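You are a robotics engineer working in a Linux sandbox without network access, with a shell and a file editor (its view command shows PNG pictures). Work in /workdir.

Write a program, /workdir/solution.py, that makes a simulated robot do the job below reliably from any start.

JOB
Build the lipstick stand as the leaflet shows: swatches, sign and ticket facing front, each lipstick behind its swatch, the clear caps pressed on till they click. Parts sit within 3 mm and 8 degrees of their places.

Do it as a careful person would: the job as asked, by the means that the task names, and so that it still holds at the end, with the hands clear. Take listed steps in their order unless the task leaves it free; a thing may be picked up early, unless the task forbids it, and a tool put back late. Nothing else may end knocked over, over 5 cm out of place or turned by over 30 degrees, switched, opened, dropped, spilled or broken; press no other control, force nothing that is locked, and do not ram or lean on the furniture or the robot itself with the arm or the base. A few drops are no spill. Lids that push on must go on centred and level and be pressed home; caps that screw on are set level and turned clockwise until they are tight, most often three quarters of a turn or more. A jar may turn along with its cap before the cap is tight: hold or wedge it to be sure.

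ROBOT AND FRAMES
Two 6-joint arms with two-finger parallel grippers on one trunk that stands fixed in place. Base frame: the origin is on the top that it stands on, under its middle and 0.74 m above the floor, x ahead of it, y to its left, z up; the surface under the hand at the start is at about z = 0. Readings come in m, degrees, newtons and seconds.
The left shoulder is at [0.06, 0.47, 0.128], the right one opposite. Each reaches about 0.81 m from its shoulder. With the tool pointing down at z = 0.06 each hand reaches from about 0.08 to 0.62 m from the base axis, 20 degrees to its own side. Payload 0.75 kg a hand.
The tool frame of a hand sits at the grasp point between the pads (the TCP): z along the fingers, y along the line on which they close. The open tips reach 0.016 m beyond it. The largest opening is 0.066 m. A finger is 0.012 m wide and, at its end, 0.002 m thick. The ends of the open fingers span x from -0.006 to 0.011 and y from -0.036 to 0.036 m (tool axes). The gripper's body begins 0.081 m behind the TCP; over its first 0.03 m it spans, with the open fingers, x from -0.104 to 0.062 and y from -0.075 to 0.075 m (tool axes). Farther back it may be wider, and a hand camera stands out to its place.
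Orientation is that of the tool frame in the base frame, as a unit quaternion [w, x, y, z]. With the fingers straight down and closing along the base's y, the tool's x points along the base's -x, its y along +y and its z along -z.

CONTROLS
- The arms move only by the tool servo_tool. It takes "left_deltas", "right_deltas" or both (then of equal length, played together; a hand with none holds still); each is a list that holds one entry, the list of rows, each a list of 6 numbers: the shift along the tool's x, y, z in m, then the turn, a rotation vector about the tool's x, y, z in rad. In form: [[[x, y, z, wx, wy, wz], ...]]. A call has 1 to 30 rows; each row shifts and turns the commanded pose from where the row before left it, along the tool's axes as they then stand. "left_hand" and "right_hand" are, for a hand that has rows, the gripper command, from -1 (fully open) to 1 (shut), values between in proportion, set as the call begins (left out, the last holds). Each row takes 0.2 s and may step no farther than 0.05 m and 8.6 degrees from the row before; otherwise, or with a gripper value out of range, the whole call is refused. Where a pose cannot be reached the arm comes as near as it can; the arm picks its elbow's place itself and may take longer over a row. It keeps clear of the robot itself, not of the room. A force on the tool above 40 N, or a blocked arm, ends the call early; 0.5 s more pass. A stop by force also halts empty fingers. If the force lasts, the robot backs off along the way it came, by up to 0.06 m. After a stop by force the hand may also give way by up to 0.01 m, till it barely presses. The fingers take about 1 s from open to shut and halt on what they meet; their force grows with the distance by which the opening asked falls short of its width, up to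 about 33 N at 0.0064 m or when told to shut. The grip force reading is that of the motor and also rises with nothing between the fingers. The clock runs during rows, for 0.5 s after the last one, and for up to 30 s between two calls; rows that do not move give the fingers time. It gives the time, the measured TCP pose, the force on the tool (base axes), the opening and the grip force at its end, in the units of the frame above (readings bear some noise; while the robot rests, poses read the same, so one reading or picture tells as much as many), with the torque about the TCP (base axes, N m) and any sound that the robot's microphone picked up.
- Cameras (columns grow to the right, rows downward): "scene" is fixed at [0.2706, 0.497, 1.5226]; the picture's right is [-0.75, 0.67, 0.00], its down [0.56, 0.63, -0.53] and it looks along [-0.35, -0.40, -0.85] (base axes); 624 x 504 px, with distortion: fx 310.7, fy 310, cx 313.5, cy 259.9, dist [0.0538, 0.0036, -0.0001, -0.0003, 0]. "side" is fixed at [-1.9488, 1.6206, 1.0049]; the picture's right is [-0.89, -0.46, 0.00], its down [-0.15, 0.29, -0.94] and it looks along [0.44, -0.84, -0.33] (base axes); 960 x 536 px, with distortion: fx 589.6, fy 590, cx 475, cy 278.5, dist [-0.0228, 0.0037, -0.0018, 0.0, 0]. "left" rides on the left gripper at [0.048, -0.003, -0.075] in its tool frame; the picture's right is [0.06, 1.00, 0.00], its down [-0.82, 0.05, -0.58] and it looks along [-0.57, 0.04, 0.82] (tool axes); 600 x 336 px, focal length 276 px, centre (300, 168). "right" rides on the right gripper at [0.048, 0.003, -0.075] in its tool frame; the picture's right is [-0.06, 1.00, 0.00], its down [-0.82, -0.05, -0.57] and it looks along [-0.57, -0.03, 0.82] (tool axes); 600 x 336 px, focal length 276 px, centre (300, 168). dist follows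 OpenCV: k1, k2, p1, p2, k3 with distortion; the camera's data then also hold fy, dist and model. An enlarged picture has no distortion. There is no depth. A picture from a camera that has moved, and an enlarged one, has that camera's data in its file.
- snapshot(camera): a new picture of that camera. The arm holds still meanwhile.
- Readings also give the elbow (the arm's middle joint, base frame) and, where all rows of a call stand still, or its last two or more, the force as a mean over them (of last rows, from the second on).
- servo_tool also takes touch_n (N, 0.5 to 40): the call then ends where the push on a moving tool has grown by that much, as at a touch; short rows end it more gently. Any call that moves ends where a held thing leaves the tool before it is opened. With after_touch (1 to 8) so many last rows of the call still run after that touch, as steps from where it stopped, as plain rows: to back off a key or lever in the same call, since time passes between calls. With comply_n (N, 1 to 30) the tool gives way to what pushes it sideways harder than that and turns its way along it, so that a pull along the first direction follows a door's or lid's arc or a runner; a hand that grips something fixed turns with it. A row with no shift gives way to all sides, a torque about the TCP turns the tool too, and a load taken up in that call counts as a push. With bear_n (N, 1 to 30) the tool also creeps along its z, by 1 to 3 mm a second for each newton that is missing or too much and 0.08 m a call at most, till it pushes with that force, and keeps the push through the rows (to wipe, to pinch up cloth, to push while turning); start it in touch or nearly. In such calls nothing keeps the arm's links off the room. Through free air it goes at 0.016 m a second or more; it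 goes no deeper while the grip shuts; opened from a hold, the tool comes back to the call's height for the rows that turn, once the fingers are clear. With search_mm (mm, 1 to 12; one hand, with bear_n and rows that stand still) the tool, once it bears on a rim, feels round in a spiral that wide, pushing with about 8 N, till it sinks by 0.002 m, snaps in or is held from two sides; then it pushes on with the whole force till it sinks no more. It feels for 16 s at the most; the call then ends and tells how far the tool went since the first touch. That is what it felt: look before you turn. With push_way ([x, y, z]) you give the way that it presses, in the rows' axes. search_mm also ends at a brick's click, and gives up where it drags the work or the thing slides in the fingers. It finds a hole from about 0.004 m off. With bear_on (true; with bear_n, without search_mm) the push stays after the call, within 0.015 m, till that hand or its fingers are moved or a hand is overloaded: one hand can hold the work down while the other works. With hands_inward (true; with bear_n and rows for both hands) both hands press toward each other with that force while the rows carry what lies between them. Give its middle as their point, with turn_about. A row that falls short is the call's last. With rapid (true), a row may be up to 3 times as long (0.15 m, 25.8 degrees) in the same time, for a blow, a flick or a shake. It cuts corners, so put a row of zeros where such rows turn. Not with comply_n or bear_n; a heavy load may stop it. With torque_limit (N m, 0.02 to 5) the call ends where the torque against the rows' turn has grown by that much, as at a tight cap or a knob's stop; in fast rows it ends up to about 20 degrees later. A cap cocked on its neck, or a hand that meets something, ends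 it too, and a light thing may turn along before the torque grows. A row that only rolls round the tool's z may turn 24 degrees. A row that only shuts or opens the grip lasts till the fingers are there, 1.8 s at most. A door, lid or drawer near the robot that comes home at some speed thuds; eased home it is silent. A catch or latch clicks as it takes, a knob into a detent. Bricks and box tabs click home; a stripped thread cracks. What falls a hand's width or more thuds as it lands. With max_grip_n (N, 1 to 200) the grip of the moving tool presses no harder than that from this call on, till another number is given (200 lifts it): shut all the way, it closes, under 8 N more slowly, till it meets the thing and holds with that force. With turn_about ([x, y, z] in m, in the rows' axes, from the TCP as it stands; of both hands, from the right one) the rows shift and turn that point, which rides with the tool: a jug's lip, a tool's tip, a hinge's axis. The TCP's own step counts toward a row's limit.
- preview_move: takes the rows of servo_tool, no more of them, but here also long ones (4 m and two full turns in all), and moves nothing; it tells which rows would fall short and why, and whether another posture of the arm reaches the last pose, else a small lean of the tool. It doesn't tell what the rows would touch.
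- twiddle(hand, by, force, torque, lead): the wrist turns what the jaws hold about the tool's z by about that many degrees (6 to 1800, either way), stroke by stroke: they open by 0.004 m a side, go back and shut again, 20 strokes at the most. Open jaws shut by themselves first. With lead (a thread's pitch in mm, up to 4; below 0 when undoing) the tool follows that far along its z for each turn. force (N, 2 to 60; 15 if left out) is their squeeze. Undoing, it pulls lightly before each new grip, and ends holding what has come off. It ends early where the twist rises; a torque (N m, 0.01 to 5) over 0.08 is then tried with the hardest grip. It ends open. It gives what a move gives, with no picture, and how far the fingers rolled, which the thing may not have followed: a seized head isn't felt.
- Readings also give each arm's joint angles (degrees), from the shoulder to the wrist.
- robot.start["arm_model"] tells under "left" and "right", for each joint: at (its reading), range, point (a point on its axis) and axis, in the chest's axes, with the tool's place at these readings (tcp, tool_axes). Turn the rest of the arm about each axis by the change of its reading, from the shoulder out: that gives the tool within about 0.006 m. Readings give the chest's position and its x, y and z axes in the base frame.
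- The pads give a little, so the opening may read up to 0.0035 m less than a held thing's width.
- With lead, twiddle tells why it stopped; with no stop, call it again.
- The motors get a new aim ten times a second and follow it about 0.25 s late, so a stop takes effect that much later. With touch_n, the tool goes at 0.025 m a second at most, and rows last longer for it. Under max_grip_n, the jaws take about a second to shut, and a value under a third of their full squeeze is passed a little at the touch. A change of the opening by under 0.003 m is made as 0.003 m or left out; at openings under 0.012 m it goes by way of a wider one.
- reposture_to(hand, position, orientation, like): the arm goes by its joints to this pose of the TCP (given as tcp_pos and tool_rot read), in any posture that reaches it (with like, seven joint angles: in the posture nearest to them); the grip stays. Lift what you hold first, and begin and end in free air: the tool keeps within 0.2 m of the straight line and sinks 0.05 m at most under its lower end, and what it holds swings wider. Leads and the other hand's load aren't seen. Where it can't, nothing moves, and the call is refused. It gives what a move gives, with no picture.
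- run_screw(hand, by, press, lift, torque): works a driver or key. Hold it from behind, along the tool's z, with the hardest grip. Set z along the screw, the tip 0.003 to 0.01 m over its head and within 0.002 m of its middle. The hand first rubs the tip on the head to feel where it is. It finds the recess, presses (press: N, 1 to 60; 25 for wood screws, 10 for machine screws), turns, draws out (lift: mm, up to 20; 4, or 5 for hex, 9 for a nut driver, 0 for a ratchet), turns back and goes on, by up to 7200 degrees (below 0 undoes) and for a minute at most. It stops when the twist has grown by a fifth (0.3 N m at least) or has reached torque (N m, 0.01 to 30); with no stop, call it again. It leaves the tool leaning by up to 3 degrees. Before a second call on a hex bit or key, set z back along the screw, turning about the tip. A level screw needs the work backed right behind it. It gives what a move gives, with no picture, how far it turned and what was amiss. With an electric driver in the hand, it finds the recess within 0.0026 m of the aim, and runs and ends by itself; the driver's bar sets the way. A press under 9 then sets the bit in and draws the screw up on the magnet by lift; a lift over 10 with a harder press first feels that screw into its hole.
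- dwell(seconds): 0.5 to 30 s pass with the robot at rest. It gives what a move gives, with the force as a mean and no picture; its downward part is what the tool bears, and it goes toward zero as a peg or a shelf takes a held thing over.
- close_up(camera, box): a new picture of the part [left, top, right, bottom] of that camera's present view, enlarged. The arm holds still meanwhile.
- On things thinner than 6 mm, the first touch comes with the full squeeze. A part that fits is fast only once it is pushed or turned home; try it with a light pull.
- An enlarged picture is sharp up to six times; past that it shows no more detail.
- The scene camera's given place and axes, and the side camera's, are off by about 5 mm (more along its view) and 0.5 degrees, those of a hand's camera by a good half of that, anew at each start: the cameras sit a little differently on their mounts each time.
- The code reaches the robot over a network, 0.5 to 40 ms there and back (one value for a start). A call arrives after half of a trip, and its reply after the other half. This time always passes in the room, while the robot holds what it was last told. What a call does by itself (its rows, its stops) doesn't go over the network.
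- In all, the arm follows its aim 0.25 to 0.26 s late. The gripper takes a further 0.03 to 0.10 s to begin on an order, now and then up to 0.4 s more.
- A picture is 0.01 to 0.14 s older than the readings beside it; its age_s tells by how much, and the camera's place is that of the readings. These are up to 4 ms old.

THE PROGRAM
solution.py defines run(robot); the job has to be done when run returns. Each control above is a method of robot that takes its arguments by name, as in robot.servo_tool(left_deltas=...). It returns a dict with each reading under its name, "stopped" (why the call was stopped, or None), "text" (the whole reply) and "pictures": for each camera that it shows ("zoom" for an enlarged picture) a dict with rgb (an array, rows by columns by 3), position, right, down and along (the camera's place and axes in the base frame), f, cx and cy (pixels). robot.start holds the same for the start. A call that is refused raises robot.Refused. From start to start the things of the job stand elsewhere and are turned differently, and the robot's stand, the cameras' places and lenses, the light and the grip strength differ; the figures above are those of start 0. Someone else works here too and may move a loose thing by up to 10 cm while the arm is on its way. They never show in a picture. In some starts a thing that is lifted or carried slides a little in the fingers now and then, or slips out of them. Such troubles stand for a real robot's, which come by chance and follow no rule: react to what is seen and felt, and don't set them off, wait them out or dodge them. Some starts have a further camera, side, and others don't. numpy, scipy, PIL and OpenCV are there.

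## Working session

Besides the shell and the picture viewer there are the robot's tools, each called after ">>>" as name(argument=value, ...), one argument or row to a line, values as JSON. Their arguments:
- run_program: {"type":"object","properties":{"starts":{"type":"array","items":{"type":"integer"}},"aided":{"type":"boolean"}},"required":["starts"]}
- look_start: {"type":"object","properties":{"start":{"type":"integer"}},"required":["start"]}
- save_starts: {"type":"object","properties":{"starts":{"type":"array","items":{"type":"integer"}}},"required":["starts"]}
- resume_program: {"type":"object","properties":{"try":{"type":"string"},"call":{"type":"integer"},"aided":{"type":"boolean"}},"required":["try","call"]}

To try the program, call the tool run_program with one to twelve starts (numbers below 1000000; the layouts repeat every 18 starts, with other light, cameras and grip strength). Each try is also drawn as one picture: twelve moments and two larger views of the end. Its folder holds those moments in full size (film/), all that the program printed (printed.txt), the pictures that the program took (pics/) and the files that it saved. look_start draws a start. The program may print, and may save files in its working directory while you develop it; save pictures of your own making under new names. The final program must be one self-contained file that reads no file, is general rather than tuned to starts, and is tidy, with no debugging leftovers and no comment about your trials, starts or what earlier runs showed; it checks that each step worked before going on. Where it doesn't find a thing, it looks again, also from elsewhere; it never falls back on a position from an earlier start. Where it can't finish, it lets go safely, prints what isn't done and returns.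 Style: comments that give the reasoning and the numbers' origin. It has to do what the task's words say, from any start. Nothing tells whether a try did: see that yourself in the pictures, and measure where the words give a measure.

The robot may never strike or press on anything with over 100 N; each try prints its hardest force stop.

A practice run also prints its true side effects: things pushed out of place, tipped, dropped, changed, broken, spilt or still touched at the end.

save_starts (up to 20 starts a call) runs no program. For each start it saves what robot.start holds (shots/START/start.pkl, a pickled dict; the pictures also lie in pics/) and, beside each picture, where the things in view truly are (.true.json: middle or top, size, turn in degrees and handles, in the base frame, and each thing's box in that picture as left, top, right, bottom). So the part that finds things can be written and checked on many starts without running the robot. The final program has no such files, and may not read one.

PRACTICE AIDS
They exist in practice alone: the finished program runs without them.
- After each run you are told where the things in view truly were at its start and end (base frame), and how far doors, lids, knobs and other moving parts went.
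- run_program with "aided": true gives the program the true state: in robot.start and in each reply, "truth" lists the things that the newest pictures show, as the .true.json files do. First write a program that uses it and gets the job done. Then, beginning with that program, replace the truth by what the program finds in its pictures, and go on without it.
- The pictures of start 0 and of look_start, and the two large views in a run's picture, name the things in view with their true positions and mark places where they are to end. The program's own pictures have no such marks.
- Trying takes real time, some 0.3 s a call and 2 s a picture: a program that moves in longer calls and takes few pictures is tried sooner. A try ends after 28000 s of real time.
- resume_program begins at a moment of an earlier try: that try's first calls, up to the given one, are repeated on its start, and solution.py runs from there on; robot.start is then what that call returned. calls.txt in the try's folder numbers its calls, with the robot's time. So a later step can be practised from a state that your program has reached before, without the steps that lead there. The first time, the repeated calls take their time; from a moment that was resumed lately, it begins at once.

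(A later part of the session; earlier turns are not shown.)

```bash
cd /workdir && ls && wc -l src/*.py
```

```text
a1.py
a2.py
a3.py
a4.py
a5.py
build.py
dev.py
devwrap.py
ed.py
explore.py
f1.py
f2.py
f3.py
f4.py
f5.py
f6.py
kin.py
lg.py
mo.py
mont.py
old
pics
r1.py
r2.py
r3.py
runs
shots
sim1.py
solution.py
src
start0
sv.py
t.py
tmp
tools.py
v1.py
v2.py
v3.py
v4.py
v5.py
x0.py
x1.py
x2.py
x3.py
x4.py
x5.py
x6.py
x7.py
x8.py
x9.py
   164 src/a_base.py
   284 src/b_shapes.py
   372 src/c_filter.py
   326 src/d_motion.py
   155 src/e_cell.py
   372 src/f_find.py
   504 src/g_job.py
  2177 total
```

```bash
cd /workdir && sed -n 1,420p src/g_job.py
```

```text
# ----------------------------------------------------------------------------------------------
# How each kind of part is held and seated
# ----------------------------------------------------------------------------------------------
class Grip:
    """A way to hold a part: the pinched point, the heading of the hand (0 closes along the part's
    y, with the camera toward -x) and a tilt about the closing line that lowers the camera's side."""

    def __init__(self, point, yaw, tilt, width, cost):
        self.tool = pose(np.array(point) * MM, turn(2, yaw) @ turn(1, -tilt) @ DOWN) @ pose(-PINCH)
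        self.width, self.cost = width * MM, cost


def grips(points, yaws, tilts, width, best_tilt=0, cost=0.0):
    return [Grip(point, yaw, tilt, width, cost + abs(tilt - best_tilt) / 60 + 0.1 * k)
            for k, point in enumerate(points) for yaw in yaws for tilt in tilts]


class Kind:
    """In millimetres: tips are the points that enter the seat first, gates the heights over the seat
    at which they can catch on a rim, and play how far they may be off. A round part may be held at
    any spin about its axis; just to move it, it may also be held by its waist from any side."""

    def __init__(self, grips_, tips, gates, play, waist=None):
        self.grips, self.tips, self.play = grips_, np.array(tips, float) * MM, play * MM
        self.gates, self.clear = np.array(gates) * MM, gates[0] * MM
        self.spins = pose(R=turn(2, np.arange(0, 360, 15) if waist else np.zeros(1)))
        tilts = [*range(-120, 1, 15), *range(75, 121, 15)] if waist else []
        self.other_grips = grips([(0, 0, waist)], (0,), tilts, grips_[0].width / MM)


STEEP, BOTH_ENDS, FOOT = range(-45, 46, 15), [(-PANEL_X, 0, 0), (PANEL_X, 0, 0)], [(0, 0, 0)]
KINDS = {
    PANEL: Kind(grips([(0, 42, 101)], (0, 180), STEEP, 26) + grips([(0, 49, 101)], (90, -90), STEEP, 6, cost=0.2),
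                [(0, -40, -14), (0, 40, -14)], [14], 0.45),
    BAR: Kind(grips([(0, 0, 10)], (0, 180), range(-30, 31, 10), 38), BOTH_ENDS, [14.5], 0.85),
    SIGN: Kind(grips([(0, 0, 75)], (0, 180), STEEP, 3), BOTH_ENDS, [30, 20, 10], 0.7),
    LIPSTICK: Kind(grips([(0, 0, 24)], (0,), range(10, 71, 10), 20, 30), FOOT, [16 - HOLE_FLOOR], 1.0, 22),
    CAP: Kind(grips([(0, 0, 30)], (0,), range(0, 71, 10), 21, 20), FOOT, [68 - COLLAR, 48 - COLLAR], 0.5, 23),
    TICKET: Kind(grips([(0, 0, 31)], (0, 180), STEEP, 3), [(-35, 0, 0), (35, 0, 0)], [TICKET_DEPTH], 0.5),
    CUP: Kind(grips([(0, 0, 31)], (0,), range(0, 71, 10), 35.6, 20), FOOT, [CUP_DEPTH], 0.7, 21),
}
CHAMFER = 0.8 * MM  # every mouth has one, and it draws a part in from that much farther off
CAP_FORCES = range(4, 29, 4)  # newtons; a push fit takes 5 to 25, and the robot stops at 40 with its friction


class Seat:
    """Where a part belongs: at a point of one host, or between the same points of two."""

    def __init__(self, name, shape, hosts, point, fits=lambda part: True):
        self.name, self.shape, self.hosts, self.point, self.fits = name, shape, hosts, np.array(point) * MM, fits
        self.kind, self.part, self.clicked = KINDS[shape], None, False

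    def pose(self):
        depth = self.kind.gates[-1] * UP  # a host that leans has to be met at its mouth
        mouths = [place(host.pose(), self.point + depth) for host in self.hosts]
        across = mouths[1] - mouths[0] if len(mouths) == 2 else self.hosts[0].pose()[:3, 0]
        return pose(np.mean(mouths, 0) - depth, turn(2, np.degrees(np.arctan2(across[1], across[0]))))

    def error(self):
        """Sideways offset, height and lean (degrees) of the part's tips against the seat."""
        M = inv(self.pose()) @ self.part.pose()
        off = place(M, self.kind.tips) - self.kind.tips
        return norm(off[:, :2], axis=1).max(), off[:, 2].max(), lean(M)

    def is_down(self):
        """A part that has caught on a rim stands as high as that gate."""
        return self.error()[1] < min(4 * MM, 0.65 * self.kind.gates[-1])

    def is_right(self):
        """The job allows 3 mm and 8 degrees."""
        return self.is_down() and self.error()[0] < 3 * MM and self.error()[2] < 7

    def ends(self):
        """The tips that go to each host, and how much their place against it is in doubt."""
        ends = np.split(place(self.part.pose(), self.kind.tips), len(self.hosts))
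        return ends, np.array([doubt(host.filter.between(self.part, host), end) for host, end in zip(self.hosts, ends)])

    def pin(self):
        """Tells the filter that the tips rest on the seat's floor, within the play."""
        for host, tip in zip(itertools.cycle(self.hosts), self.kind.tips):
            at, due = place(self.part.pose(), tip), place(host.pose(), self.point + tip * (len(self.hosts) == 1))
            H = point_motion(self.part.motion() - host.motion(), [at])[0]
            host.filter.observe(H, due - at, [self.kind.play, self.kind.play, 0.3 * MM])


# ----------------------------------------------------------------------------------------------
# Taking a part and seating it
# ----------------------------------------------------------------------------------------------
LOOK_BACK = 60 * MM  # this far back along the fingers, the camera sees the whole part above their tips
OPEN_TO_TAKE, OPEN_TO_LEAVE = 18 * MM, 10 * MM
LIFT = 42 * MM  # which takes any part out of the rack or its seat


def backed(M, distance):
    return M @ pose(-distance * UP)


class Handler(Finder):
    def __init__(self, robot):
        super().__init__(robot)
        self.tried_grips = []

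    # -- choosing a grip -----------------------------------------------------------------------
    def ease(self, arm, tools, lift, width, ignore, slack=0):
        """How easily each of an array of poses is entered along the fingers and left upward. Slack
        eases the bounds by so many degrees and millimetres."""
        ways = np.stack([tools, backed(tools, 25 * MM), backed(tools, LOOK_BACK), raised(tools, lift)], -3)
        Q = arm.joints_for(ways)
        room = joint_room(Q).min(-1)
        near, score = room > -slack, np.full(room.shape, -np.inf)
        if near.any():
            gaps, heights = arm.clearance(Q[near][:, :3].reshape(-1, 6), width, np.zeros((0, 3)),
                                          [arm.other, GUARD, *ignore])
            gap = np.where(heights > 0, gaps, -1).reshape(-1, 3).min(1)
            fine = 1.5 * np.tanh(room[near] / 15) + 1.5 * np.tanh(gap / (7 * MM)) - np.abs(Q[near][:, 0, 3]) / 200
            score[near] = np.where(gap > (1.5 - slack) * MM, fine, -np.inf)
        return score

    def ease_at_seat(self, arm, seat, tool, width, slack=0):
        """For each spin of a part that has the tool at that pose in its own frame."""
        return self.ease(arm, seat.pose() @ seat.kind.spins @ tool, seat.kind.clear + 15 * MM, width + OPEN_TO_LEAVE,
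                         [seat.part or arm], slack)

    def ways(self, seat, poses, ignore=()):
        """Each arm and grip that can fill a seat, and how easily from each of those poses at each spin."""
        for arm, grip in itertools.product(self.arms, seat.kind.grips):
            put = self.ease_at_seat(arm, seat, grip.tool, grip.width).max() - grip.cost
            if put > -np.inf:
                tools = poses[:, None] @ seat.kind.spins @ grip.tool
                yield arm, grip, put + self.ease(arm, tools, LIFT, grip.width + OPEN_TO_TAKE, ignore)

    def best_allowed(self, options):
        """The best of some scored ways to take a part that the robot allows; those tried before count less."""
        options = [(score - 0.5 * self.tried_grips.count(way[:3]), way) for score, *way in options if score > -np.inf]
        for _, way in sorted(options, key=lambda option: -option[0])[:80]:
            part, arm, grip, spin = way[:4]
            if arm.may(part.pose() @ spin @ grip.tool):
                return way
        return None

    def choose(self, parts, seat):
        """The part, arm, grip and spin that are easiest both where the part is and at its seat, if any do."""
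        return self.best_allowed((score, part, arm, grip, spin)
                                 for arm, grip, scores in self.ways(seat, np.array([part.pose() for part in parts]))
                                 for part, by_spin in zip(parts, scores)
                                 for spin, score in zip(seat.kind.spins, by_spin))

    def move_aside(self, part, seat):
        """Sets a part that no hand can take straight to its seat down at a place, and in a way, that one can."""
        kind, free, options = seat.kind, spots(WORK_AREA, 0.02), []
        free = free[(self.room(free) > 60 * MM) & (self.floor(free) == 0)]
        rests = np.array([pose(point, turn(2, self.rng.uniform(0, 360))) @ rest
                          for point in self.rng.choice(free, 50) for rest, _ in part.stock.rests])
        onward = np.full(len(rests), -np.inf)
        for _, _, scores in self.ways(seat, rests, [part]):
            onward = np.maximum(onward, scores.max(1))
        rests, onward = rests[np.argsort(-onward)[:30], None] @ kind.spins, -np.sort(-onward)[:30, None]
        for arm, grip in itertools.product(self.arms, kind.grips + kind.other_grips):
            take = self.ease(arm, part.pose() @ kind.spins @ grip.tool, LIFT, grip.width + OPEN_TO_TAKE, [])
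            if take.max() > -np.inf:
                leave = onward + self.ease(arm, rests @ grip.tool, LIFT, grip.width + OPEN_TO_LEAVE, [part])
                rest = rests.reshape(-1, 4, 4)[leave.argmax()]
                options += [(score + leave.max(), part, arm, grip, spin, rest) for spin, score in zip(kind.spins, take)]
        way = None if part.stock.racked else self.best_allowed(options)
        if not way:
            raise Stuck(f"no hand can take the {part.name} to its place")
        self.take(*way[:4])
        self.set_down(way[1], way[4])

    # -- taking and leaving --------------------------------------------------------------------
    def confirm(self, arm, part):
        """Measures a part with that hand's camera."""
        if part not in self.examine(arm, [part], place(part.pose(), part.shape.corners)):
            raise Gone(part)

    def take(self, part, arm, grip, spin):
        tips = PINCH + np.outer((-0.5, 0.5), (0, grip.width, 0))
        self.tried_grips.append([part, arm, grip])
        part.hand_to(part.parent, spin)

        def tool():
            return part.pose() @ grip.tool

        arm.claim([tool(), backed(tool(), LOOK_BACK), raised(tool(), LIFT)])
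        arm.grip(grip.width + OPEN_TO_TAKE)
        arm.travel(arm.joints_for(backed(tool(), LOOK_BACK)))
        self.confirm(arm, part)
        arm.slide(backed(tool(), 25 * MM))
        arm.settle(arm.joints_for(backed(tool(), 25 * MM)), tips, 1.5 * MM)
        self.confirm(arm, part)
        arm.slide(tool(), pace=6 * MM)
        arm.settle(arm.joints_for(tool()), tips, 0.7 * MM)
        arm.grip(0)
        if not max(-4.5 * MM, -0.7 * grip.width) < arm.width - grip.width < 2 * MM:  # the pads give 3.5 mm
            raise Gone(part)
        part.taken_from = part.pose()
        part.hand_to(arm)
        part.loosen(spread((0.7, 1, 0.7), 1.2), arm.pose() @ pose(PINCH))
        arm.held, arm.held_width, part.sunk = part, arm.width, -1.0
        arm.slide(raised(arm.pose(), LIFT), free=False, pace=6 * MM)

    def let_go(self, arm, parent):
        """Takes the push off, opens and backs away along the fingers."""
        part, arm.held = arm.held, None
        part.hand_to(parent)
        part.loosen(spread(0.7, 1))
        arm.play_aims([arm.aim_for(arm.q)])
        arm.grip(arm.held_width + OPEN_TO_LEAVE + MM)
        arm.slide(backed(arm.pose(), LOOK_BACK))

    def set_down(self, arm, M):
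        """Leaves the held part at that pose on the table."""
        part = arm.held
        arm.claim([M @ inv(part.local)])
        arm.travel(arm.joints_for(raised(M, LIFT) @ inv(part.local)))
        self.examine(arm, [part], place(part.pose(), part.shape.corners))
        arm.slide(raised(M, 6 * MM) @ inv(part.local), pace=6 * MM)
        arm.slide(raised(M, -1.5 * MM) @ inv(part.local), free=False, pace=2.5 * MM)
        self.let_go(arm, None)
        part.put(M, spread(1.5, 1))

    # -- seating -------------------------------------------------------------------------------
    def inspect(self, arm, seat):
        """Fits a seat's part and hosts to a picture of that hand; returns those that were made out."""
        return self.examine(arm, [*seat.hosts, seat.part], place(seat.part.pose(), seat.shape.corners))

    def observe(self, arm, seat, tried):
        """The same, from where a free hand best sees the end of the part that is most in doubt."""
        ends, doubts = seat.ends()
        for k in np.argsort(-doubts):
            corners = MM * np.array(list(itertools.product((-15, 15), (-15, 15), (-20, 35))))
            focus = (ends[k][:, None] + corners).reshape(-1, 3)
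            if arm.travel_to_any(self.best_views(arm, seat.part, seat.hosts[k], ends[k], focus, tried)):
                tried.append(arm.camera.pose()[:3, 3])
                return self.examine(arm, [*seat.hosts, seat.part], focus)
        return set()

    def align(self, arm, seat, tried, least):
        """Looks from the holding hand, then at least so often from the other, till part and seat are
        known against each other to under a third of what the mouth takes."""
        made_out = self.inspect(arm, seat)
        for looks in range(3):
            if (looks >= least and seat.ends()[1].max() < (seat.kind.play + CHAMFER) / 3.5
                    and made_out >= {seat.part, *seat.hosts} and not seat.part.missed):
                break
            made_out |= self.observe(arm.other, seat, tried)
        if made_out.isdisjoint(seat.hosts):
            raise Gone(self.plinth)
        if seat.part not in made_out or seat.part.missed:
            self.set_down(arm, seat.part.taken_from)
            raise Gone(seat.part)

    def peck(self, arm, mouth, free):
        """Dips the tips from just over a pose to just under it; False if they land on a rim there."""
        kind = KINDS[arm.held.shape]
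        tips = place(arm.held.local, kind.tips)
        tip = tips.mean(0)
        level = place(mouth, tip)[2]
        hover = arm.swung(arm.joints_for(mouth), tip, level + 3 * MM)
        arm.slide(arm.pose(hover), free, pace=4 * MM)
        arm.settle(hover, tips, 0.5 * kind.play, free)
        for dip in (3.5 * MM, 6 * MM):
            arm.follow(np.linspace(arm.q, arm.swung(arm.q, tip, level - dip), 4)[1:], free=False)
            if place(arm.pose(), tip)[2] < level - 2.2 * MM:
                return True
        arm.follow([arm.swung(arm.q, tip, level + 5 * MM)], free=False, primed=True)
        return False

    def enter(self, arm, seat, tool):
        """Passes the gates one by one, after a miss trying a little to either side, and goes down."""
        kind = seat.kind
        for gate in kind.gates:
            free = gate == kind.clear or seat.shape is CAP  # a cap has 2.5 mm round the lipstick's bullet
            aside = unit(np.r_[self.rng.standard_normal(2), 0]) * (kind.play + CHAMFER) * 0.7
            if not any(self.peck(arm, pose(side * aside) @ tool(gate), free) for side in (0, 1, -1)):
                return False
        arm.slide(tool(-MM), free=False, pace=2.5 * MM)
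        if seat.shape is not CAP:
            arm.press(seat.part.local[:3, 3], [3])
            self.inspect(arm, seat)
            if not seat.is_down():  # the holding hand sees little of some parts
                self.observe(arm.other, seat, [])
        return seat.is_down()

    def click(self, arm, seat, point, clicks):
        """Presses ever harder till a click has been heard since there were so many."""
        with contextlib.suppress(Stuck):  # the robot's own limit on force may end it first
            arm.press(point, CAP_FORCES, lambda: self.clicks > clicks)
        seat.clicked = self.clicks > clicks

    def put(self, arm, seat):
        part, kind, clicks, tried = seat.part, seat.kind, self.clicks, []
        held_as, scores = part.local, self.ease_at_seat(arm, seat, inv(part.local), arm.width, slack=3)
        if scores.max() == -np.inf:
            self.set_down(arm, part.taken_from)
            raise Stuck(f"the {part.name} can't be seated as it is held")

        def tool(height):
            return raised(seat.pose(), height) @ kind.spins[scores.argmax()] @ inv(part.local)

        arm.other.clear_view()
        front = pose(-12 * MM * seat.pose()[:3, 1] * (part.shape is BAR))  # lets the camera see the pegs
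        arm.claim([tool(0), tool(kind.clear + 20 * MM)])
        arm.travel(arm.joints_for(front @ tool(kind.clear + 20 * MM)))
        for attempt in range(4):
            arm.slide(front @ tool(kind.clear + 8 * MM))
            self.align(arm, seat, tried, min(attempt, 1))
            if lean(inv(held_as) @ part.local) > 10:
                raise Stuck(f"the {part.name} has turned in the fingers")
            arm.claim([tool(0), backed(tool(0), LOOK_BACK)])
            entered = self.enter(arm, seat, tool)
            for host in seat.hosts:  # every touch may have shifted them a little
                self.unsettle(host, 0.3)
            if entered:
                if part.shape is CAP:
                    self.click(arm, seat, part.local[:3, 3], clicks)
                return self.let_go(arm, self.plinth)
            self.unsettle(part, 0.3)
            rise = np.clip(kind.clear + 8 * MM - seat.error()[1], 5 * MM, 60 * MM)
            arm.slide(raised(arm.pose(), rise), free=False, pace=5 * MM)
        raise Stuck(f"the {part.name} doesn't go into its place")

    def push_home(self, seat):
        """Presses a cap that slid in the fingers before it clicked, now with the shut fingertips on its top."""
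        cap, tip = seat.part, MM * np.array([6, 0, 16])
        holds = np.vstack([seat.kind.spins @ pose(CAP.bounds[1] * UP, turn(1, -tilt) @ DOWN) @ pose(-tip)
                           for tilt in range(0, 41, 10)])
        scores = {arm: self.ease(arm, cap.pose() @ holds, LIFT, 0, [cap]) for arm in self.arms}
        arm = max(scores, key=lambda one: scores[one].max())

        def tool(height):
            return raised(cap.pose(), height) @ holds[scores[arm].argmax()]

        arm.claim([tool(0), tool(LIFT)])
        arm.grip(0)
        arm.travel(arm.joints_for(tool(30 * MM)))
        self.inspect(arm, seat)
        arm.slide(tool(5 * MM), pace=5 * MM)
        arm.settle(arm.joints_for(tool(5 * MM)), [tip], MM)
        clicks = self.clicks
        arm.slide(tool(-MM), free=False, pace=2.5 * MM)
        self.click(arm, seat, tip, clicks)
        arm.slide(raised(arm.pose(), LIFT), free=False, pace=5 * MM)
        if not seat.clicked:
            raise Stuck("the cap doesn't click")

    def sits(self, seat, arm=None):
        """True if a seat's part is seen to sit right, by that hand from where it is or by either from elsewhere."""
        made_out, tried = self.inspect(arm, seat) if arm else set(), []
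        for observer in [*self.free_arms(seat.pose()[:3, 3]) * 2, None]:
            # A clear cap may not show against the sign, but one that clicked is on its lipstick.
            seen = seat.part in made_out or seat.clicked and seat.hosts[0] in made_out
            if observer is None or seen and seat.is_right():
                break
            self.unsettle(seat.part, 1)
            made_out |= self.observe(observer, seat, tried)
        if not seen:
            raise Gone(seat.part)
        return seat.is_right()


# ----------------------------------------------------------------------------------------------
# The job
# ----------------------------------------------------------------------------------------------
class Builder(Handler):
    def __init__(self, robot):
        super().__init__(robot)
        self.done = []

    def colours(self, shape):
        """All known parts of a shape, with their colours read."""
        parts = [part for part in self.parts if part.shape is shape]
        for part in parts:
            if part.colours is None:
                self.read(part)
        return parts

    def ranked(self, shape, paler):
        """A test for the paler, or the darker, of the two bars or cups."""
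        def fits(part):
            return part is (max if paler else min)(self.colours(shape), key=lambda one: one.colours.mean())
        return fits

    def matching(self, swatches, number):
        """A test for the lipstick that goes with one of the swatches. Light and shade change the
        brightness more than the hue, and all six are matched together."""
        def fits(part):
            sticks = self.colours(LIPSTICK)
            gap = swatches[:, None] - np.array([stick.colours[0] for stick in sticks])
            rows, columns = linear_sum_assignment(gap.var(-1) + 0.15 * gap.mean(-1) ** 2)
            return (number, sticks.index(part)) in zip(rows, columns)
        return fits

    def seats(self):
        """The leaflet's steps. The back row comes before the front row, which would be in its way."""
        plinth, names = [self.plinth], ("left", "middle", "right")
        for side in (1, -1):
            yield Seat(f"{names[side + 1]} panel", PANEL, plinth, (side * PANEL_X, PANEL_Y, PLINTH_TOP))
        panels = [seat.part for seat in self.done[1::-1]]
        yield Seat("pale bar", BAR, panels, LOW_STEP, self.ranked(BAR, True))
        yield Seat("dark bar", BAR, panels, HIGH_STEP, self.ranked(BAR, False))
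        bars = [seat.part for seat in self.done[3:1:-1]]
        yield Seat("sign", SIGN, panels, NOTCH)
        swatches = np.vstack([bar.colours for bar in bars])
        holes = list(itertools.product(zip(("back", "front"), bars), zip(names, (-HOLE_PITCH, 0, HOLE_PITCH))))
        for k, ((row, bar), (name, x)) in enumerate(holes):
            yield Seat(f"{row} {name} lipstick", LIPSTICK, [bar], (x, 0, HOLE_FLOOR), self.matching(swatches, k))
        for seat in self.done[5:11]:
            yield Seat(f"cap of the {seat.name}", CAP, [seat.part], (0, 0, COLLAR))
        yield Seat("ticket", TICKET, plinth, (0, TICKET_Y, PLINTH_TOP - TICKET_DEPTH))
        for name, side in (("white cup", -1), ("grey cup", 1)):
            yield Seat(name, CUP, plinth, (side * CUP_X, CUP_Y, PLINTH_TOP - CUP_DEPTH), self.ranked(CUP, side < 0))

    def fetch(self, seat):
        """Takes the part that belongs in a seat, and returns the arm that has it."""
        if any(part.shape is seat.shape for part in self.missing) and (seat.shape is not CAP or not self.loose(CAP)):
            self.take_stock(WORK_AREA)
        self.colours(seat.shape)
        parts = [seat.part] if seat.part else list(filter(seat.fits, self.loose(seat.shape)))
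        if not parts:
```

```bash
cd /workdir && sed -n 420,510p src/g_job.py && cat src/d_motion.py
```

```text
        if not parts:
            raise Stuck(f"the {seat.name} is nowhere to be seen")
        for _ in range(3):
            choice = self.choose(parts, seat)
            if choice:
                self.take(*choice)
                seat.part, seat.clicked = choice[0], False
                return choice[1]
            self.move_aside(parts[0], seat)
        raise Stuck(f"no hand can take the {seat.name} to its place")

    def fill(self, seat):
        """One try at a seat, going on from wherever the last one ended."""
        arm = next((arm for arm in self.arms if arm.held), None)
        if arm and arm.held is not seat.part:
            self.set_down(arm, arm.held.taken_from)
            arm = None
        if arm or not (seat.part and seat.part.parent and self.sits(seat)):
            arm = arm or self.fetch(seat)
            self.put(arm, seat)
            if not self.sits(seat, arm):
                raise Stuck(f"the {seat.name} doesn't sit right")
        if seat.shape is CAP and not seat.clicked:
            self.push_home(seat)
        seat.pin()

    def recover(self, trouble, seat):
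        """Gets the hands into free air and finds out where things are now."""
        lost = trouble.part if isinstance(trouble, Gone) else None
        for arm in self.arms:
            if arm.holds():
                arm.slide(raised(arm.pose(), 25 * MM), free=False, pace=5 * MM)
            elif arm.held:
                lost = arm.held
                self.let_go(arm, None)
                if lost is seat.part and seat.error()[0] < 5 * MM:  # it may have dropped into its place
                    lost.put(inv(self.plinth.pose()) @ seat.pose(), spread(1, 1.5), self.plinth)
                    lost = None
            elif min(arm.clearance(arm.q[None])) < MARGIN:
                arm.grip(max(arm.width, 30 * MM))
                arm.slide(backed(arm.pose(), 40 * MM), free=False)
        if lost is not None:
            if lost is seat.part:
                seat.part = None
            self.seek(lost)

    def persist(self, action, seat=None):
        """Does a step, recovering from whatever goes wrong, up to eight times."""
        trouble = None
        for _ in range(8):
            try:
                if trouble:
                    self.recover(trouble, seat)
                return action(seat) if seat else action()
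            except Stuck as error:
                print(f"Setback at the {seat.name if seat else 'survey'}: {error}.")
                trouble = error
        raise trouble

    def withdraw(self):
        """Sets down what a hand still holds, where it was taken from, and parks both arms."""
        for arm in self.arms:
            if arm.holds():
                self.set_down(arm, arm.held.taken_from)
            elif arm.held:
                self.let_go(arm, None)
        for arm in self.arms * 2:
            arm.park()


def run(robot):
    builder, doing = Builder(robot), "finding the parts"
    try:
        builder.persist(builder.survey)
        for seat in builder.seats():
            doing = seat.name
            builder.persist(builder.fill, seat)
            builder.done.append(seat)
        print("The stand is built.")
    except Stuck as trouble:
        print(f"Not done: {doing} ({trouble}), nor the leaflet's steps after it.")
    try:
        builder.withdraw()
    except Stuck as trouble:
        print(f"The arms could not withdraw: {trouble}")
# ----------------------------------------------------------------------------------------------
# Moving the arms
# ----------------------------------------------------------------------------------------------
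class Stuck(Exception):
    """A step can't be done in the way that was tried."""


class HeldBack(Stuck):
    """The robot ended a move by itself, at the end of its reach or to keep off its own body."""


class Gone(Stuck):
    """A part isn't where it was."""

    def __init__(self, part):
        super().__init__(f"the {part.name} isn't where it was")
        self.part = part


FULLY_OPEN = 0.066
# On its way a hand keeps this far from everything, since it trails its aim by up to a centimetre,
# and this high over the table, where somebody may have moved a lipstick (68 mm).
MARGIN, HEADROOM = 18 * MM, 80 * MM
LEVER = np.radians([0.5, 0.5, 0.4, 0.15, 0.22, 0.12])  # about how far a degree of each joint moves the hand
FOREARM_SHAPE = Shape().cylinder(36, -35, 300)
UPPER_ARM_SHAPE = Shape().cylinder(42, 0, 325).box((0, 90), (-35, 35), (270, 330))
PARK = {"left": pose((0.30, 0.45, 0.27), DOWN), "right": pose((0.33, -0.45, 0.29), DOWN)}


class Arm(Tool):
    """Takes a tool to true poses. A joint stops short of its aim by a sag under the arm's weight and
    by a play that friction leaves toward the side it came from; both are learnt as it moves."""
    # Measured in free air, in degrees: sag and added play for each kg m, and the play without load.
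    SAG, DRAG = np.array([0, 1.15, 0.9, 5.0, 7.0, 0]), np.array([0, 0.95, 0.85, 0, 0, 0])
    PLAY = np.array([0.17, 0.03, 0.05, 0.13, 0.22, 0.16])
    # Every move also misses its aim at random, by about 0.4 mm and 0.08 degrees; per joint that is:
    JITTER = np.array([0.07, 0.12, 0.2, 0.12, 0.17, 0.14])
    GIVE = np.array([1.0, 0.22, 0.25, 0.8, 0.8, 3.0])  # degrees for each N m; 1.4 N a mm at the hand
    JOINT_SETS = np.array(list(itertools.product((False, True), repeat=6))[1:])

    def __init__(self, cell, hand):
        super().__init__(cell.filter, hand, cell.robot.start)
        self.cell, self.held, self.held_width = cell, None, 0.0
        self.lag = np.tile([0.0, 1.0, 1.0], (6, 1))  # for each joint an offset, and shares of sag and play
        self.lag_doubt = np.tile(np.diag([0.1, 0.2, 0.2]) ** 2, (6, 1, 1))
        self.lose_track()

    @property
    def other(self):
        return next(arm for arm in self.cell.arms if arm is not self)

    def holds(self):
        """The fingers shut further as soon as a part is out of them."""
        return self.held is not None and self.width > 0.6 * self.held_width

    # -- clearance -----------------------------------------------------------------------------
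    def solids(self):
        Rs, points, _ = links(self.stand.local, self.true_joints())
        return [(self, hand_shape(self.width), self.pose()), (self, FOREARM_SHAPE, pose(points[2], Rs[2])),
                (self, UPPER_ARM_SHAPE, pose(points[1], Rs[1]))]

    def clearance(self, Q, width=None, load=None, ignore=()):
        """For a stack of postures: the gap to everything else, and the height over the table.
        The load is given by points in the tool frame; left out, it is the held part."""
        if load is None:
            load = place(self.held.local, self.held.shape.skin) if self.held else np.zeros((0, 3))
        Rs, joints, tcp = links(self.stand.local, self.true_joints(Q))
        fine = np.vstack([finger_points(self.width if width is None else width), load])
        forearm = [joints[2] + Rs[2][..., 2] * along for along in np.linspace(0, FOREARM, 9)]
        upper_arm = [joints[1] + Rs[1][..., 2] * along for along in (0.22, 0.26, UPPER_ARM)]
        points = np.concatenate([place(pose(tcp, Rs[5]), np.vstack([fine, HAND_BALLS[:, :3]])),
                                 np.stack(forearm + upper_arm, 1)], 1)
        radii = np.r_[np.zeros(len(fine)), HAND_BALLS[:, 3] + 4 * MM, [0.038] * 9, [0.027] * 3]
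        gaps, lows, highs = np.full(len(Q), 0.05), points.min(1) - 0.07, points.max(1) + 0.07
        for _, shape, M in self.cell.solids(self, self.held or self, *ignore):
            corners, (low, high) = place(M, shape.corners), shape.bounds
            rows = np.flatnonzero(((corners.min(0) < highs) & (corners.max(0) > lows)).all(1))
            local = place(inv(M), points[rows])
            beyond = np.maximum(np.maximum(low - local, local - high), 0)
            row, column = np.nonzero(np.sqrt(dot(beyond, beyond)) <= np.maximum(gaps[rows, None], 0) + radii)
            np.minimum.at(gaps, rows[row], shape.distance(local[row, column]) - radii[column])
        return gaps, (points[..., 2] - radii).min(1)

    def route(self, goal):
        """The shortest free chain of straight joint moves over a few sampled postures, or None.
        The margins shrink toward the two ends to what these have themselves."""
        ends = np.array([self.q, goal])
        tools, (end_gaps, end_heights) = self.pose(ends), self.clearance(ends)
        least_room = min(joint_room(ends).min(), 0) - 1

        def free(Q):
            M = self.pose(Q)[:, None]
            away = (norm((M - tools)[..., :3, 3] * [1, 1, 0.3], axis=-1)
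                    + 0.05 * norm((M - tools)[..., :3, :3], axis=(-1, -2)))
            gaps, heights = self.clearance(Q)
            return ((gaps >= np.minimum(MARGIN, (end_gaps - 2 * MM + 0.3 * away).min(1)))
                    & (heights >= np.minimum(HEADROOM, (end_heights - 2 * MM + 0.6 * away).min(1)))
                    & (joint_room(Q) > least_room))

        steps = np.array([0.02, 0.04, 0.07, 0.11, 0.16, 0.22])
        backed = [M @ pose(-np.outer(steps[:4], UP)) for M in tools]
        lifted = self.joints_for(np.vstack([*backed, *(raised(M, steps) for M in tools)]))
        drawn = (np.linspace(*lifted[[-8, -2]], 120)
                 + self.cell.rng.standard_normal((120, 6)) * [20, 14, 18, 20, 20, 30])
        nodes = np.vstack([ends, lifted[free(lifted)], drawn[free(drawn)][:40]])
        costs = norm((nodes[:, None] - nodes) * LEVER, axis=-1) + 0.03
        tested = set()
        while len(tested) < 250:
            before = dijkstra(costs, indices=0, return_predecessors=True)[1]
            if before[1] < 0:
                break
            chain = [1]
            while chain[0]:
                chain.insert(0, before[chain[0]])
            for a, b in zip(chain, chain[1:]):
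                if (a, b) not in tested:
                    tested.add((a, b))
                    if not free(np.linspace(nodes[a], nodes[b], int(costs[a, b] / 0.01))).all():
                        costs[a, b] = costs[b, a] = 0
                        break
            else:
                return nodes[chain]
        return None

    # -- commands ------------------------------------------------------------------------------
    def lag_terms(self, q, side):
        moments = weight_moments(q)
        return np.c_[np.ones(6), self.SAG * moments, side * (self.PLAY + self.DRAG * np.abs(moments))]

    def aim_for(self, q, side=0):
        """The aim that brings each joint to q, moving to that side; with no side, that keeps it there."""
        return q + (self.lag_terms(q, side) * self.lag).sum(1)

    def lose_track(self):
        """Rows count from the robot's own aim, which isn't told at the start or after a stop."""
        self.command, self.tracked = forward(SHOULDER[self.hand], self.q), False
        self.lag_doubt[:, 0, 0] += self.JITTER ** 2 * 9

    def regain_track(self):
        """Sets the aim outright, a little over where the hand is, once that is in free air."""
        if self.tracked or self.cell.rack and min(self.clearance(self.q[None])) < 0.015:
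            return
        command = raised(forward(SHOULDER[self.hand], self.aim_for(self.q)), 5 * MM)
        quaternion = np.roll(Rotation.from_matrix(command[:3, :3]).as_quat(), 1)
        with contextlib.suppress(self.cell.robot.Refused):
            reply = self.cell.call("reposture_to", hand=self.hand, position=command[:3, 3].tolist(),
                                   orientation=quaternion.tolist(), like=self.cell.reply[self.hand + "_joint angles"])
            self.command, self.tracked = command, True
            self.check(reply)

    def bend_elbow(self):
        """An elbow that starts at or past its stretch (11 degrees) would follow rows to the wrong side,
        up to its stop. An arc up and down again at full stretch swings it over to the right one."""
        for _ in range(3):
            start = self.q
            if self.cell.reply[self.hand + "_joint angles"][3] > 19:
                return
            for rise, elbow in ((12, 11.5), (6, 11.5), (2, 22), (2, 40)):
                goal = start + np.array([rise, (elbow - start[2]) / 2]) @ [[0, -1, 0, 0, 1, 0], [0, -1, 2, 0, -1, 0]]
                with contextlib.suppress(HeldBack):
                    self.play_aims(np.linspace(inverse(SHOULDER[self.hand], self.command), goal, 6)[1:])

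    def check(self, reply):
        """Raises unless a move ran to its end with the part still in the fingers."""
        if reply["stopped"] or "out of reach" in reply["text"]:
            self.lose_track()
            self.other.tracked = False
            if reply["stopped"]:
                raise Stuck(f"the {self.hand} arm was {reply['stopped']}")
            raise HeldBack(f"the {self.hand} arm fell short")
        if self.held and not self.holds():
            raise Stuck(f"the {self.held.name} slipped out of the fingers")

    def may(self, M):
        """Asks the robot whether it would let the tool go to a true pose, or 3 mm nearer to its foot."""
        nearer = pose(3 * MM * unit((self.stand.local - M)[:3, 3] * [1, 1, 0])) @ M
        way = np.linspace(self.q, self.joints_for(raised(M, 0.08)), 6)[1:]
        targets = [self.command, *forward(SHOULDER[self.hand], [*way, self.aim_for(self.joints_for(nearer))])]
        rows = [step_of(inv(a) @ b).tolist() for a, b in zip(targets, targets[1:])]
        text = self.cell.call("preview_move", **{self.hand + "_deltas": [rows]})["text"]
        return not re.search(rf"row [\d, ]*{len(rows)} .*robot's body", text)

    def play_aims(self, aims):
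        """Sends the joints' aims as rows, none over 48 mm or 8.3 degrees (the limits are 50 and 8.6)."""
        rows = []
        for aim in aims:
            target = forward(SHOULDER[self.hand], aim)
            step = step_of(inv(self.command) @ target)
            count = int(max(norm(step[:3]) / 0.048, np.degrees(norm(step[3:])) / 8.3)) + 1
            for left in range(count, 0, -1):
                row = step_of(inv(self.command) @ target) / left
                rows.append(row.tolist())
                self.command = self.command @ nudge(row)
        for k in range(0, len(rows), 30):
            self.check(self.cell.call("servo_tool", **{self.hand + "_deltas": [rows[k:k + 30]]}))

    def follow(self, postures, free=True, primed=False):
        """Goes through postures, aiming each joint beyond them by its lag. Primed, it first takes up
        the play, so that all joints start together. Only free air teaches anything about the lag."""
        start, q, side, aims = self.q, self.q, np.zeros(6), []
        for posture in postures:
            moving = np.abs(posture - q) > 0.2 * self.JITTER
            side, q = np.where(moving, np.sign(posture - q), side), np.where(moving, posture, q)
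            if primed and not aims:
                aims.append(self.aim_for(start, 0.8 * side))
            aims.append(self.aim_for(q, side))
        self.play_aims(aims)
        self.lag_doubt[:, 0, 0] += (self.JITTER * (0.15 + 2 * norm((q - start) * LEVER))) ** 2
        miss = norm((self.pose(q) - self.pose())[:3, 3])  # as a rule 1 to 4 mm
        self.tracked &= miss < 8 * MM
        if miss > 25 * MM:
            self.lose_track()
            raise Stuck(f"the {self.hand} arm didn't get to where it was sent")
        if free:
            self.learn_lag(side, np.abs(self.q - start) > 0.3 * self.JITTER)

    def learn_lag(self, side, moved):
        h = self.lag_terms(self.q, side)
        Ph = np.einsum("jab,jb->ja", self.lag_doubt, h)
        surprise = inverse(SHOULDER[self.hand], self.command) - self.aim_for(self.q, side)
        variance = np.maximum((Ph * h).sum(1) + self.JITTER ** 2, (surprise / 3) ** 2)
        gain = Ph * (moved * (side != 0) / variance)[:, None]
        self.lag = self.lag + gain * surprise[:, None]
        self.lag_doubt = self.lag_doubt - gain[:, :, None] * Ph[:, None]

    def travel_to_any(self, goals):
        """Goes round all that is known to the first of a few postures that has a free way, if one has."""
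        for goal in goals[:6]:
            self.regain_track()
            chain = self.route(goal)
            if chain is not None:
                with contextlib.suppress(HeldBack):
                    self.follow_chain(chain)
                    return True
        return False

    def travel(self, goal):
        """Goes to a posture, the other arm making way if it has to. Each search for a way draws anew."""
        if not self.travel_to_any([goal]):
            if not self.other.held:
                self.other.park()
            if not self.travel_to_any([goal] * 3):
                raise Stuck(f"the {self.hand} arm finds no free way")

    def follow_chain(self, chain):
        postures = []
        for a, b in zip(chain, chain[1:]):  # each leg eases in and out, so that no corner is cut
            count = int(norm((b - a) * LEVER) / 0.03) + 2
            postures += [a + (b - a) * (1 - np.cos(np.pi * k / count)) / 2 for k in range(1, count + 1)]
        self.follow(postures)

    def park(self):
        goal = self.joints_for(PARK[self.hand])
        return np.abs(goal - self.q).max() < 5 or self.travel_to_any([goal] * 3)

    def claim(self, tools):
        """Sends the other arm away if it is in the way of those poses."""
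        Q = self.joints_for(np.array(tools))
        if self.clearance(Q, ignore=[None, *self.cell.parts])[0].min() < MARGIN and not self.other.park():
            raise Stuck(f"the {self.other.hand} arm can't make way")

    def slide(self, M, free=True, pace=10 * MM):
        """Goes to a true pose in a straight line, at that pace for each row."""
        start = self.pose()
        step = step_of(inv(start) @ M)
        count = int(max(norm(step[:3]), 0.15 * norm(step[3:])) / pace) + 1
        self.follow([self.joints_for(start @ nudge(step * k / count)) for k in range(1, count + 1)], free, True)

    def swung(self, q, point, height):
        """That posture with a point of the tool brought to a height by the shoulder alone. Friction
        holds the other joints meanwhile, so this is the one move that has next to no jitter sideways."""
        at = place(self.pose(q), [point])
        rate = point_motion(joint_twists(self.stand.local, self.true_joints(q)), at)[0, 2, 1]
        return q + np.eye(6)[1] * (height - at[0, 2]) / rate

    def settle(self, goal, points, tolerance, free=True):
        """Corrects till points of the tool would pass within the tolerance of where the goal has them,
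        on a swing of the shoulder. Each time only those joints move that gain more than they jitter."""
        M, J = self.pose(goal), joint_twists(self.stand.local, self.true_joints(goal))
        V = point_motion(J, place(M, points))
        sideways = V[:, :2] - V[:, :2, 1, None] * (V[:, 2] / V[:, 2, 1, None])[:, None]
        A = np.vstack([sideways.reshape(-1, 6) / tolerance, V[:, 2] / (1.2 * MM), J[3:] / np.radians(1)])
        chosen = A * self.JOINT_SETS[:, None]
        jitter = ((chosen @ np.linalg.solve(J, twists(M) * spread(0.4, 0.08))) ** 2).sum((1, 2))
        for k in range(12 if free else 6):
            miss = A @ (goal - self.q)
            if np.abs(miss).max() < 1 + 0.06 * k:
                break
            steps = np.linalg.pinv(chosen) @ miss
            self.follow([self.q + steps[np.argmin(((miss - steps @ A.T) ** 2).sum(1) + 0.2 * jitter)]], free)

    def press(self, point, newtons, until=lambda: False):
        """Pushes a point of the tool straight down with each of those forces in turn, till a test holds.
        Pushed harder, the arm would bend aside; each stage corrects for what the last one showed."""
        J = joint_twists(self.stand.local, self.true_joints())
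        rise = point_motion(J, place(self.pose(), [point]))[0, 2]
        goal, trim, upward = self.q, np.zeros(6), np.linalg.solve(J, np.r_[UP, 0, 0, 0])
        for torques in np.outer(newtons, -np.degrees(rise)):
            if until():
                break
            self.play_aims([self.aim_for(goal, 0.7 * np.tanh(torques / 0.2)) + self.GIVE * torques + trim] * 2)
            goal = goal + upward * (rise @ (self.q - goal))
            trim = trim + 0.6 * (goal - self.q)

    def grip(self, width):
        """Opens to that width, or shuts; the command runs from 1 (shut) to -1 (fully open)."""
        command = 1 - 2 * min(width, FULLY_OPEN) / FULLY_OPEN
        self.cell.call("servo_tool", **{self.hand + "_deltas": [[[0.0] * 6]], self.hand + "_hand": command})

    def clear_view(self):
        """Opens the fingers wide, if they have the room, so that they hide less from the camera."""
        if self.width < FULLY_OPEN - 3 * MM and self.clearance(self.q[None], FULLY_OPEN)[0] > 8 * MM:
            self.grip(FULLY_OPEN)

    def viewpoints(self, centres, distances, elevations, count=4000):
        """Random free postures that have one of the centres in the picture's half without fingers."""
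        draw = functools.partial(self.cell.rng.uniform, size=count)
        level = np.array([[0.0, 0, 1], [1, 0, 0], [0, 1, 0]])  # looking along x; the picture is upside down
        R = turn(2, draw(0, 360)) @ turn(1, draw(*elevations)) @ level @ turn(2, draw(-25, 25))
        eyes = self.cell.rng.choice(np.atleast_2d(centres), count) - R[..., 2] * draw(*distances)[:, None]
        tools = pose(eyes, R @ turn(0, draw(-20, -8))) @ inv(self.camera.local)
        Q = self.joints_for(tools)
        Q = Q[joint_room(Q) > 4][:400]
        gaps, heights = self.clearance(Q)
        return Q[(gaps > MARGIN + 4 * MM) & (heights > HEADROOM)]
```

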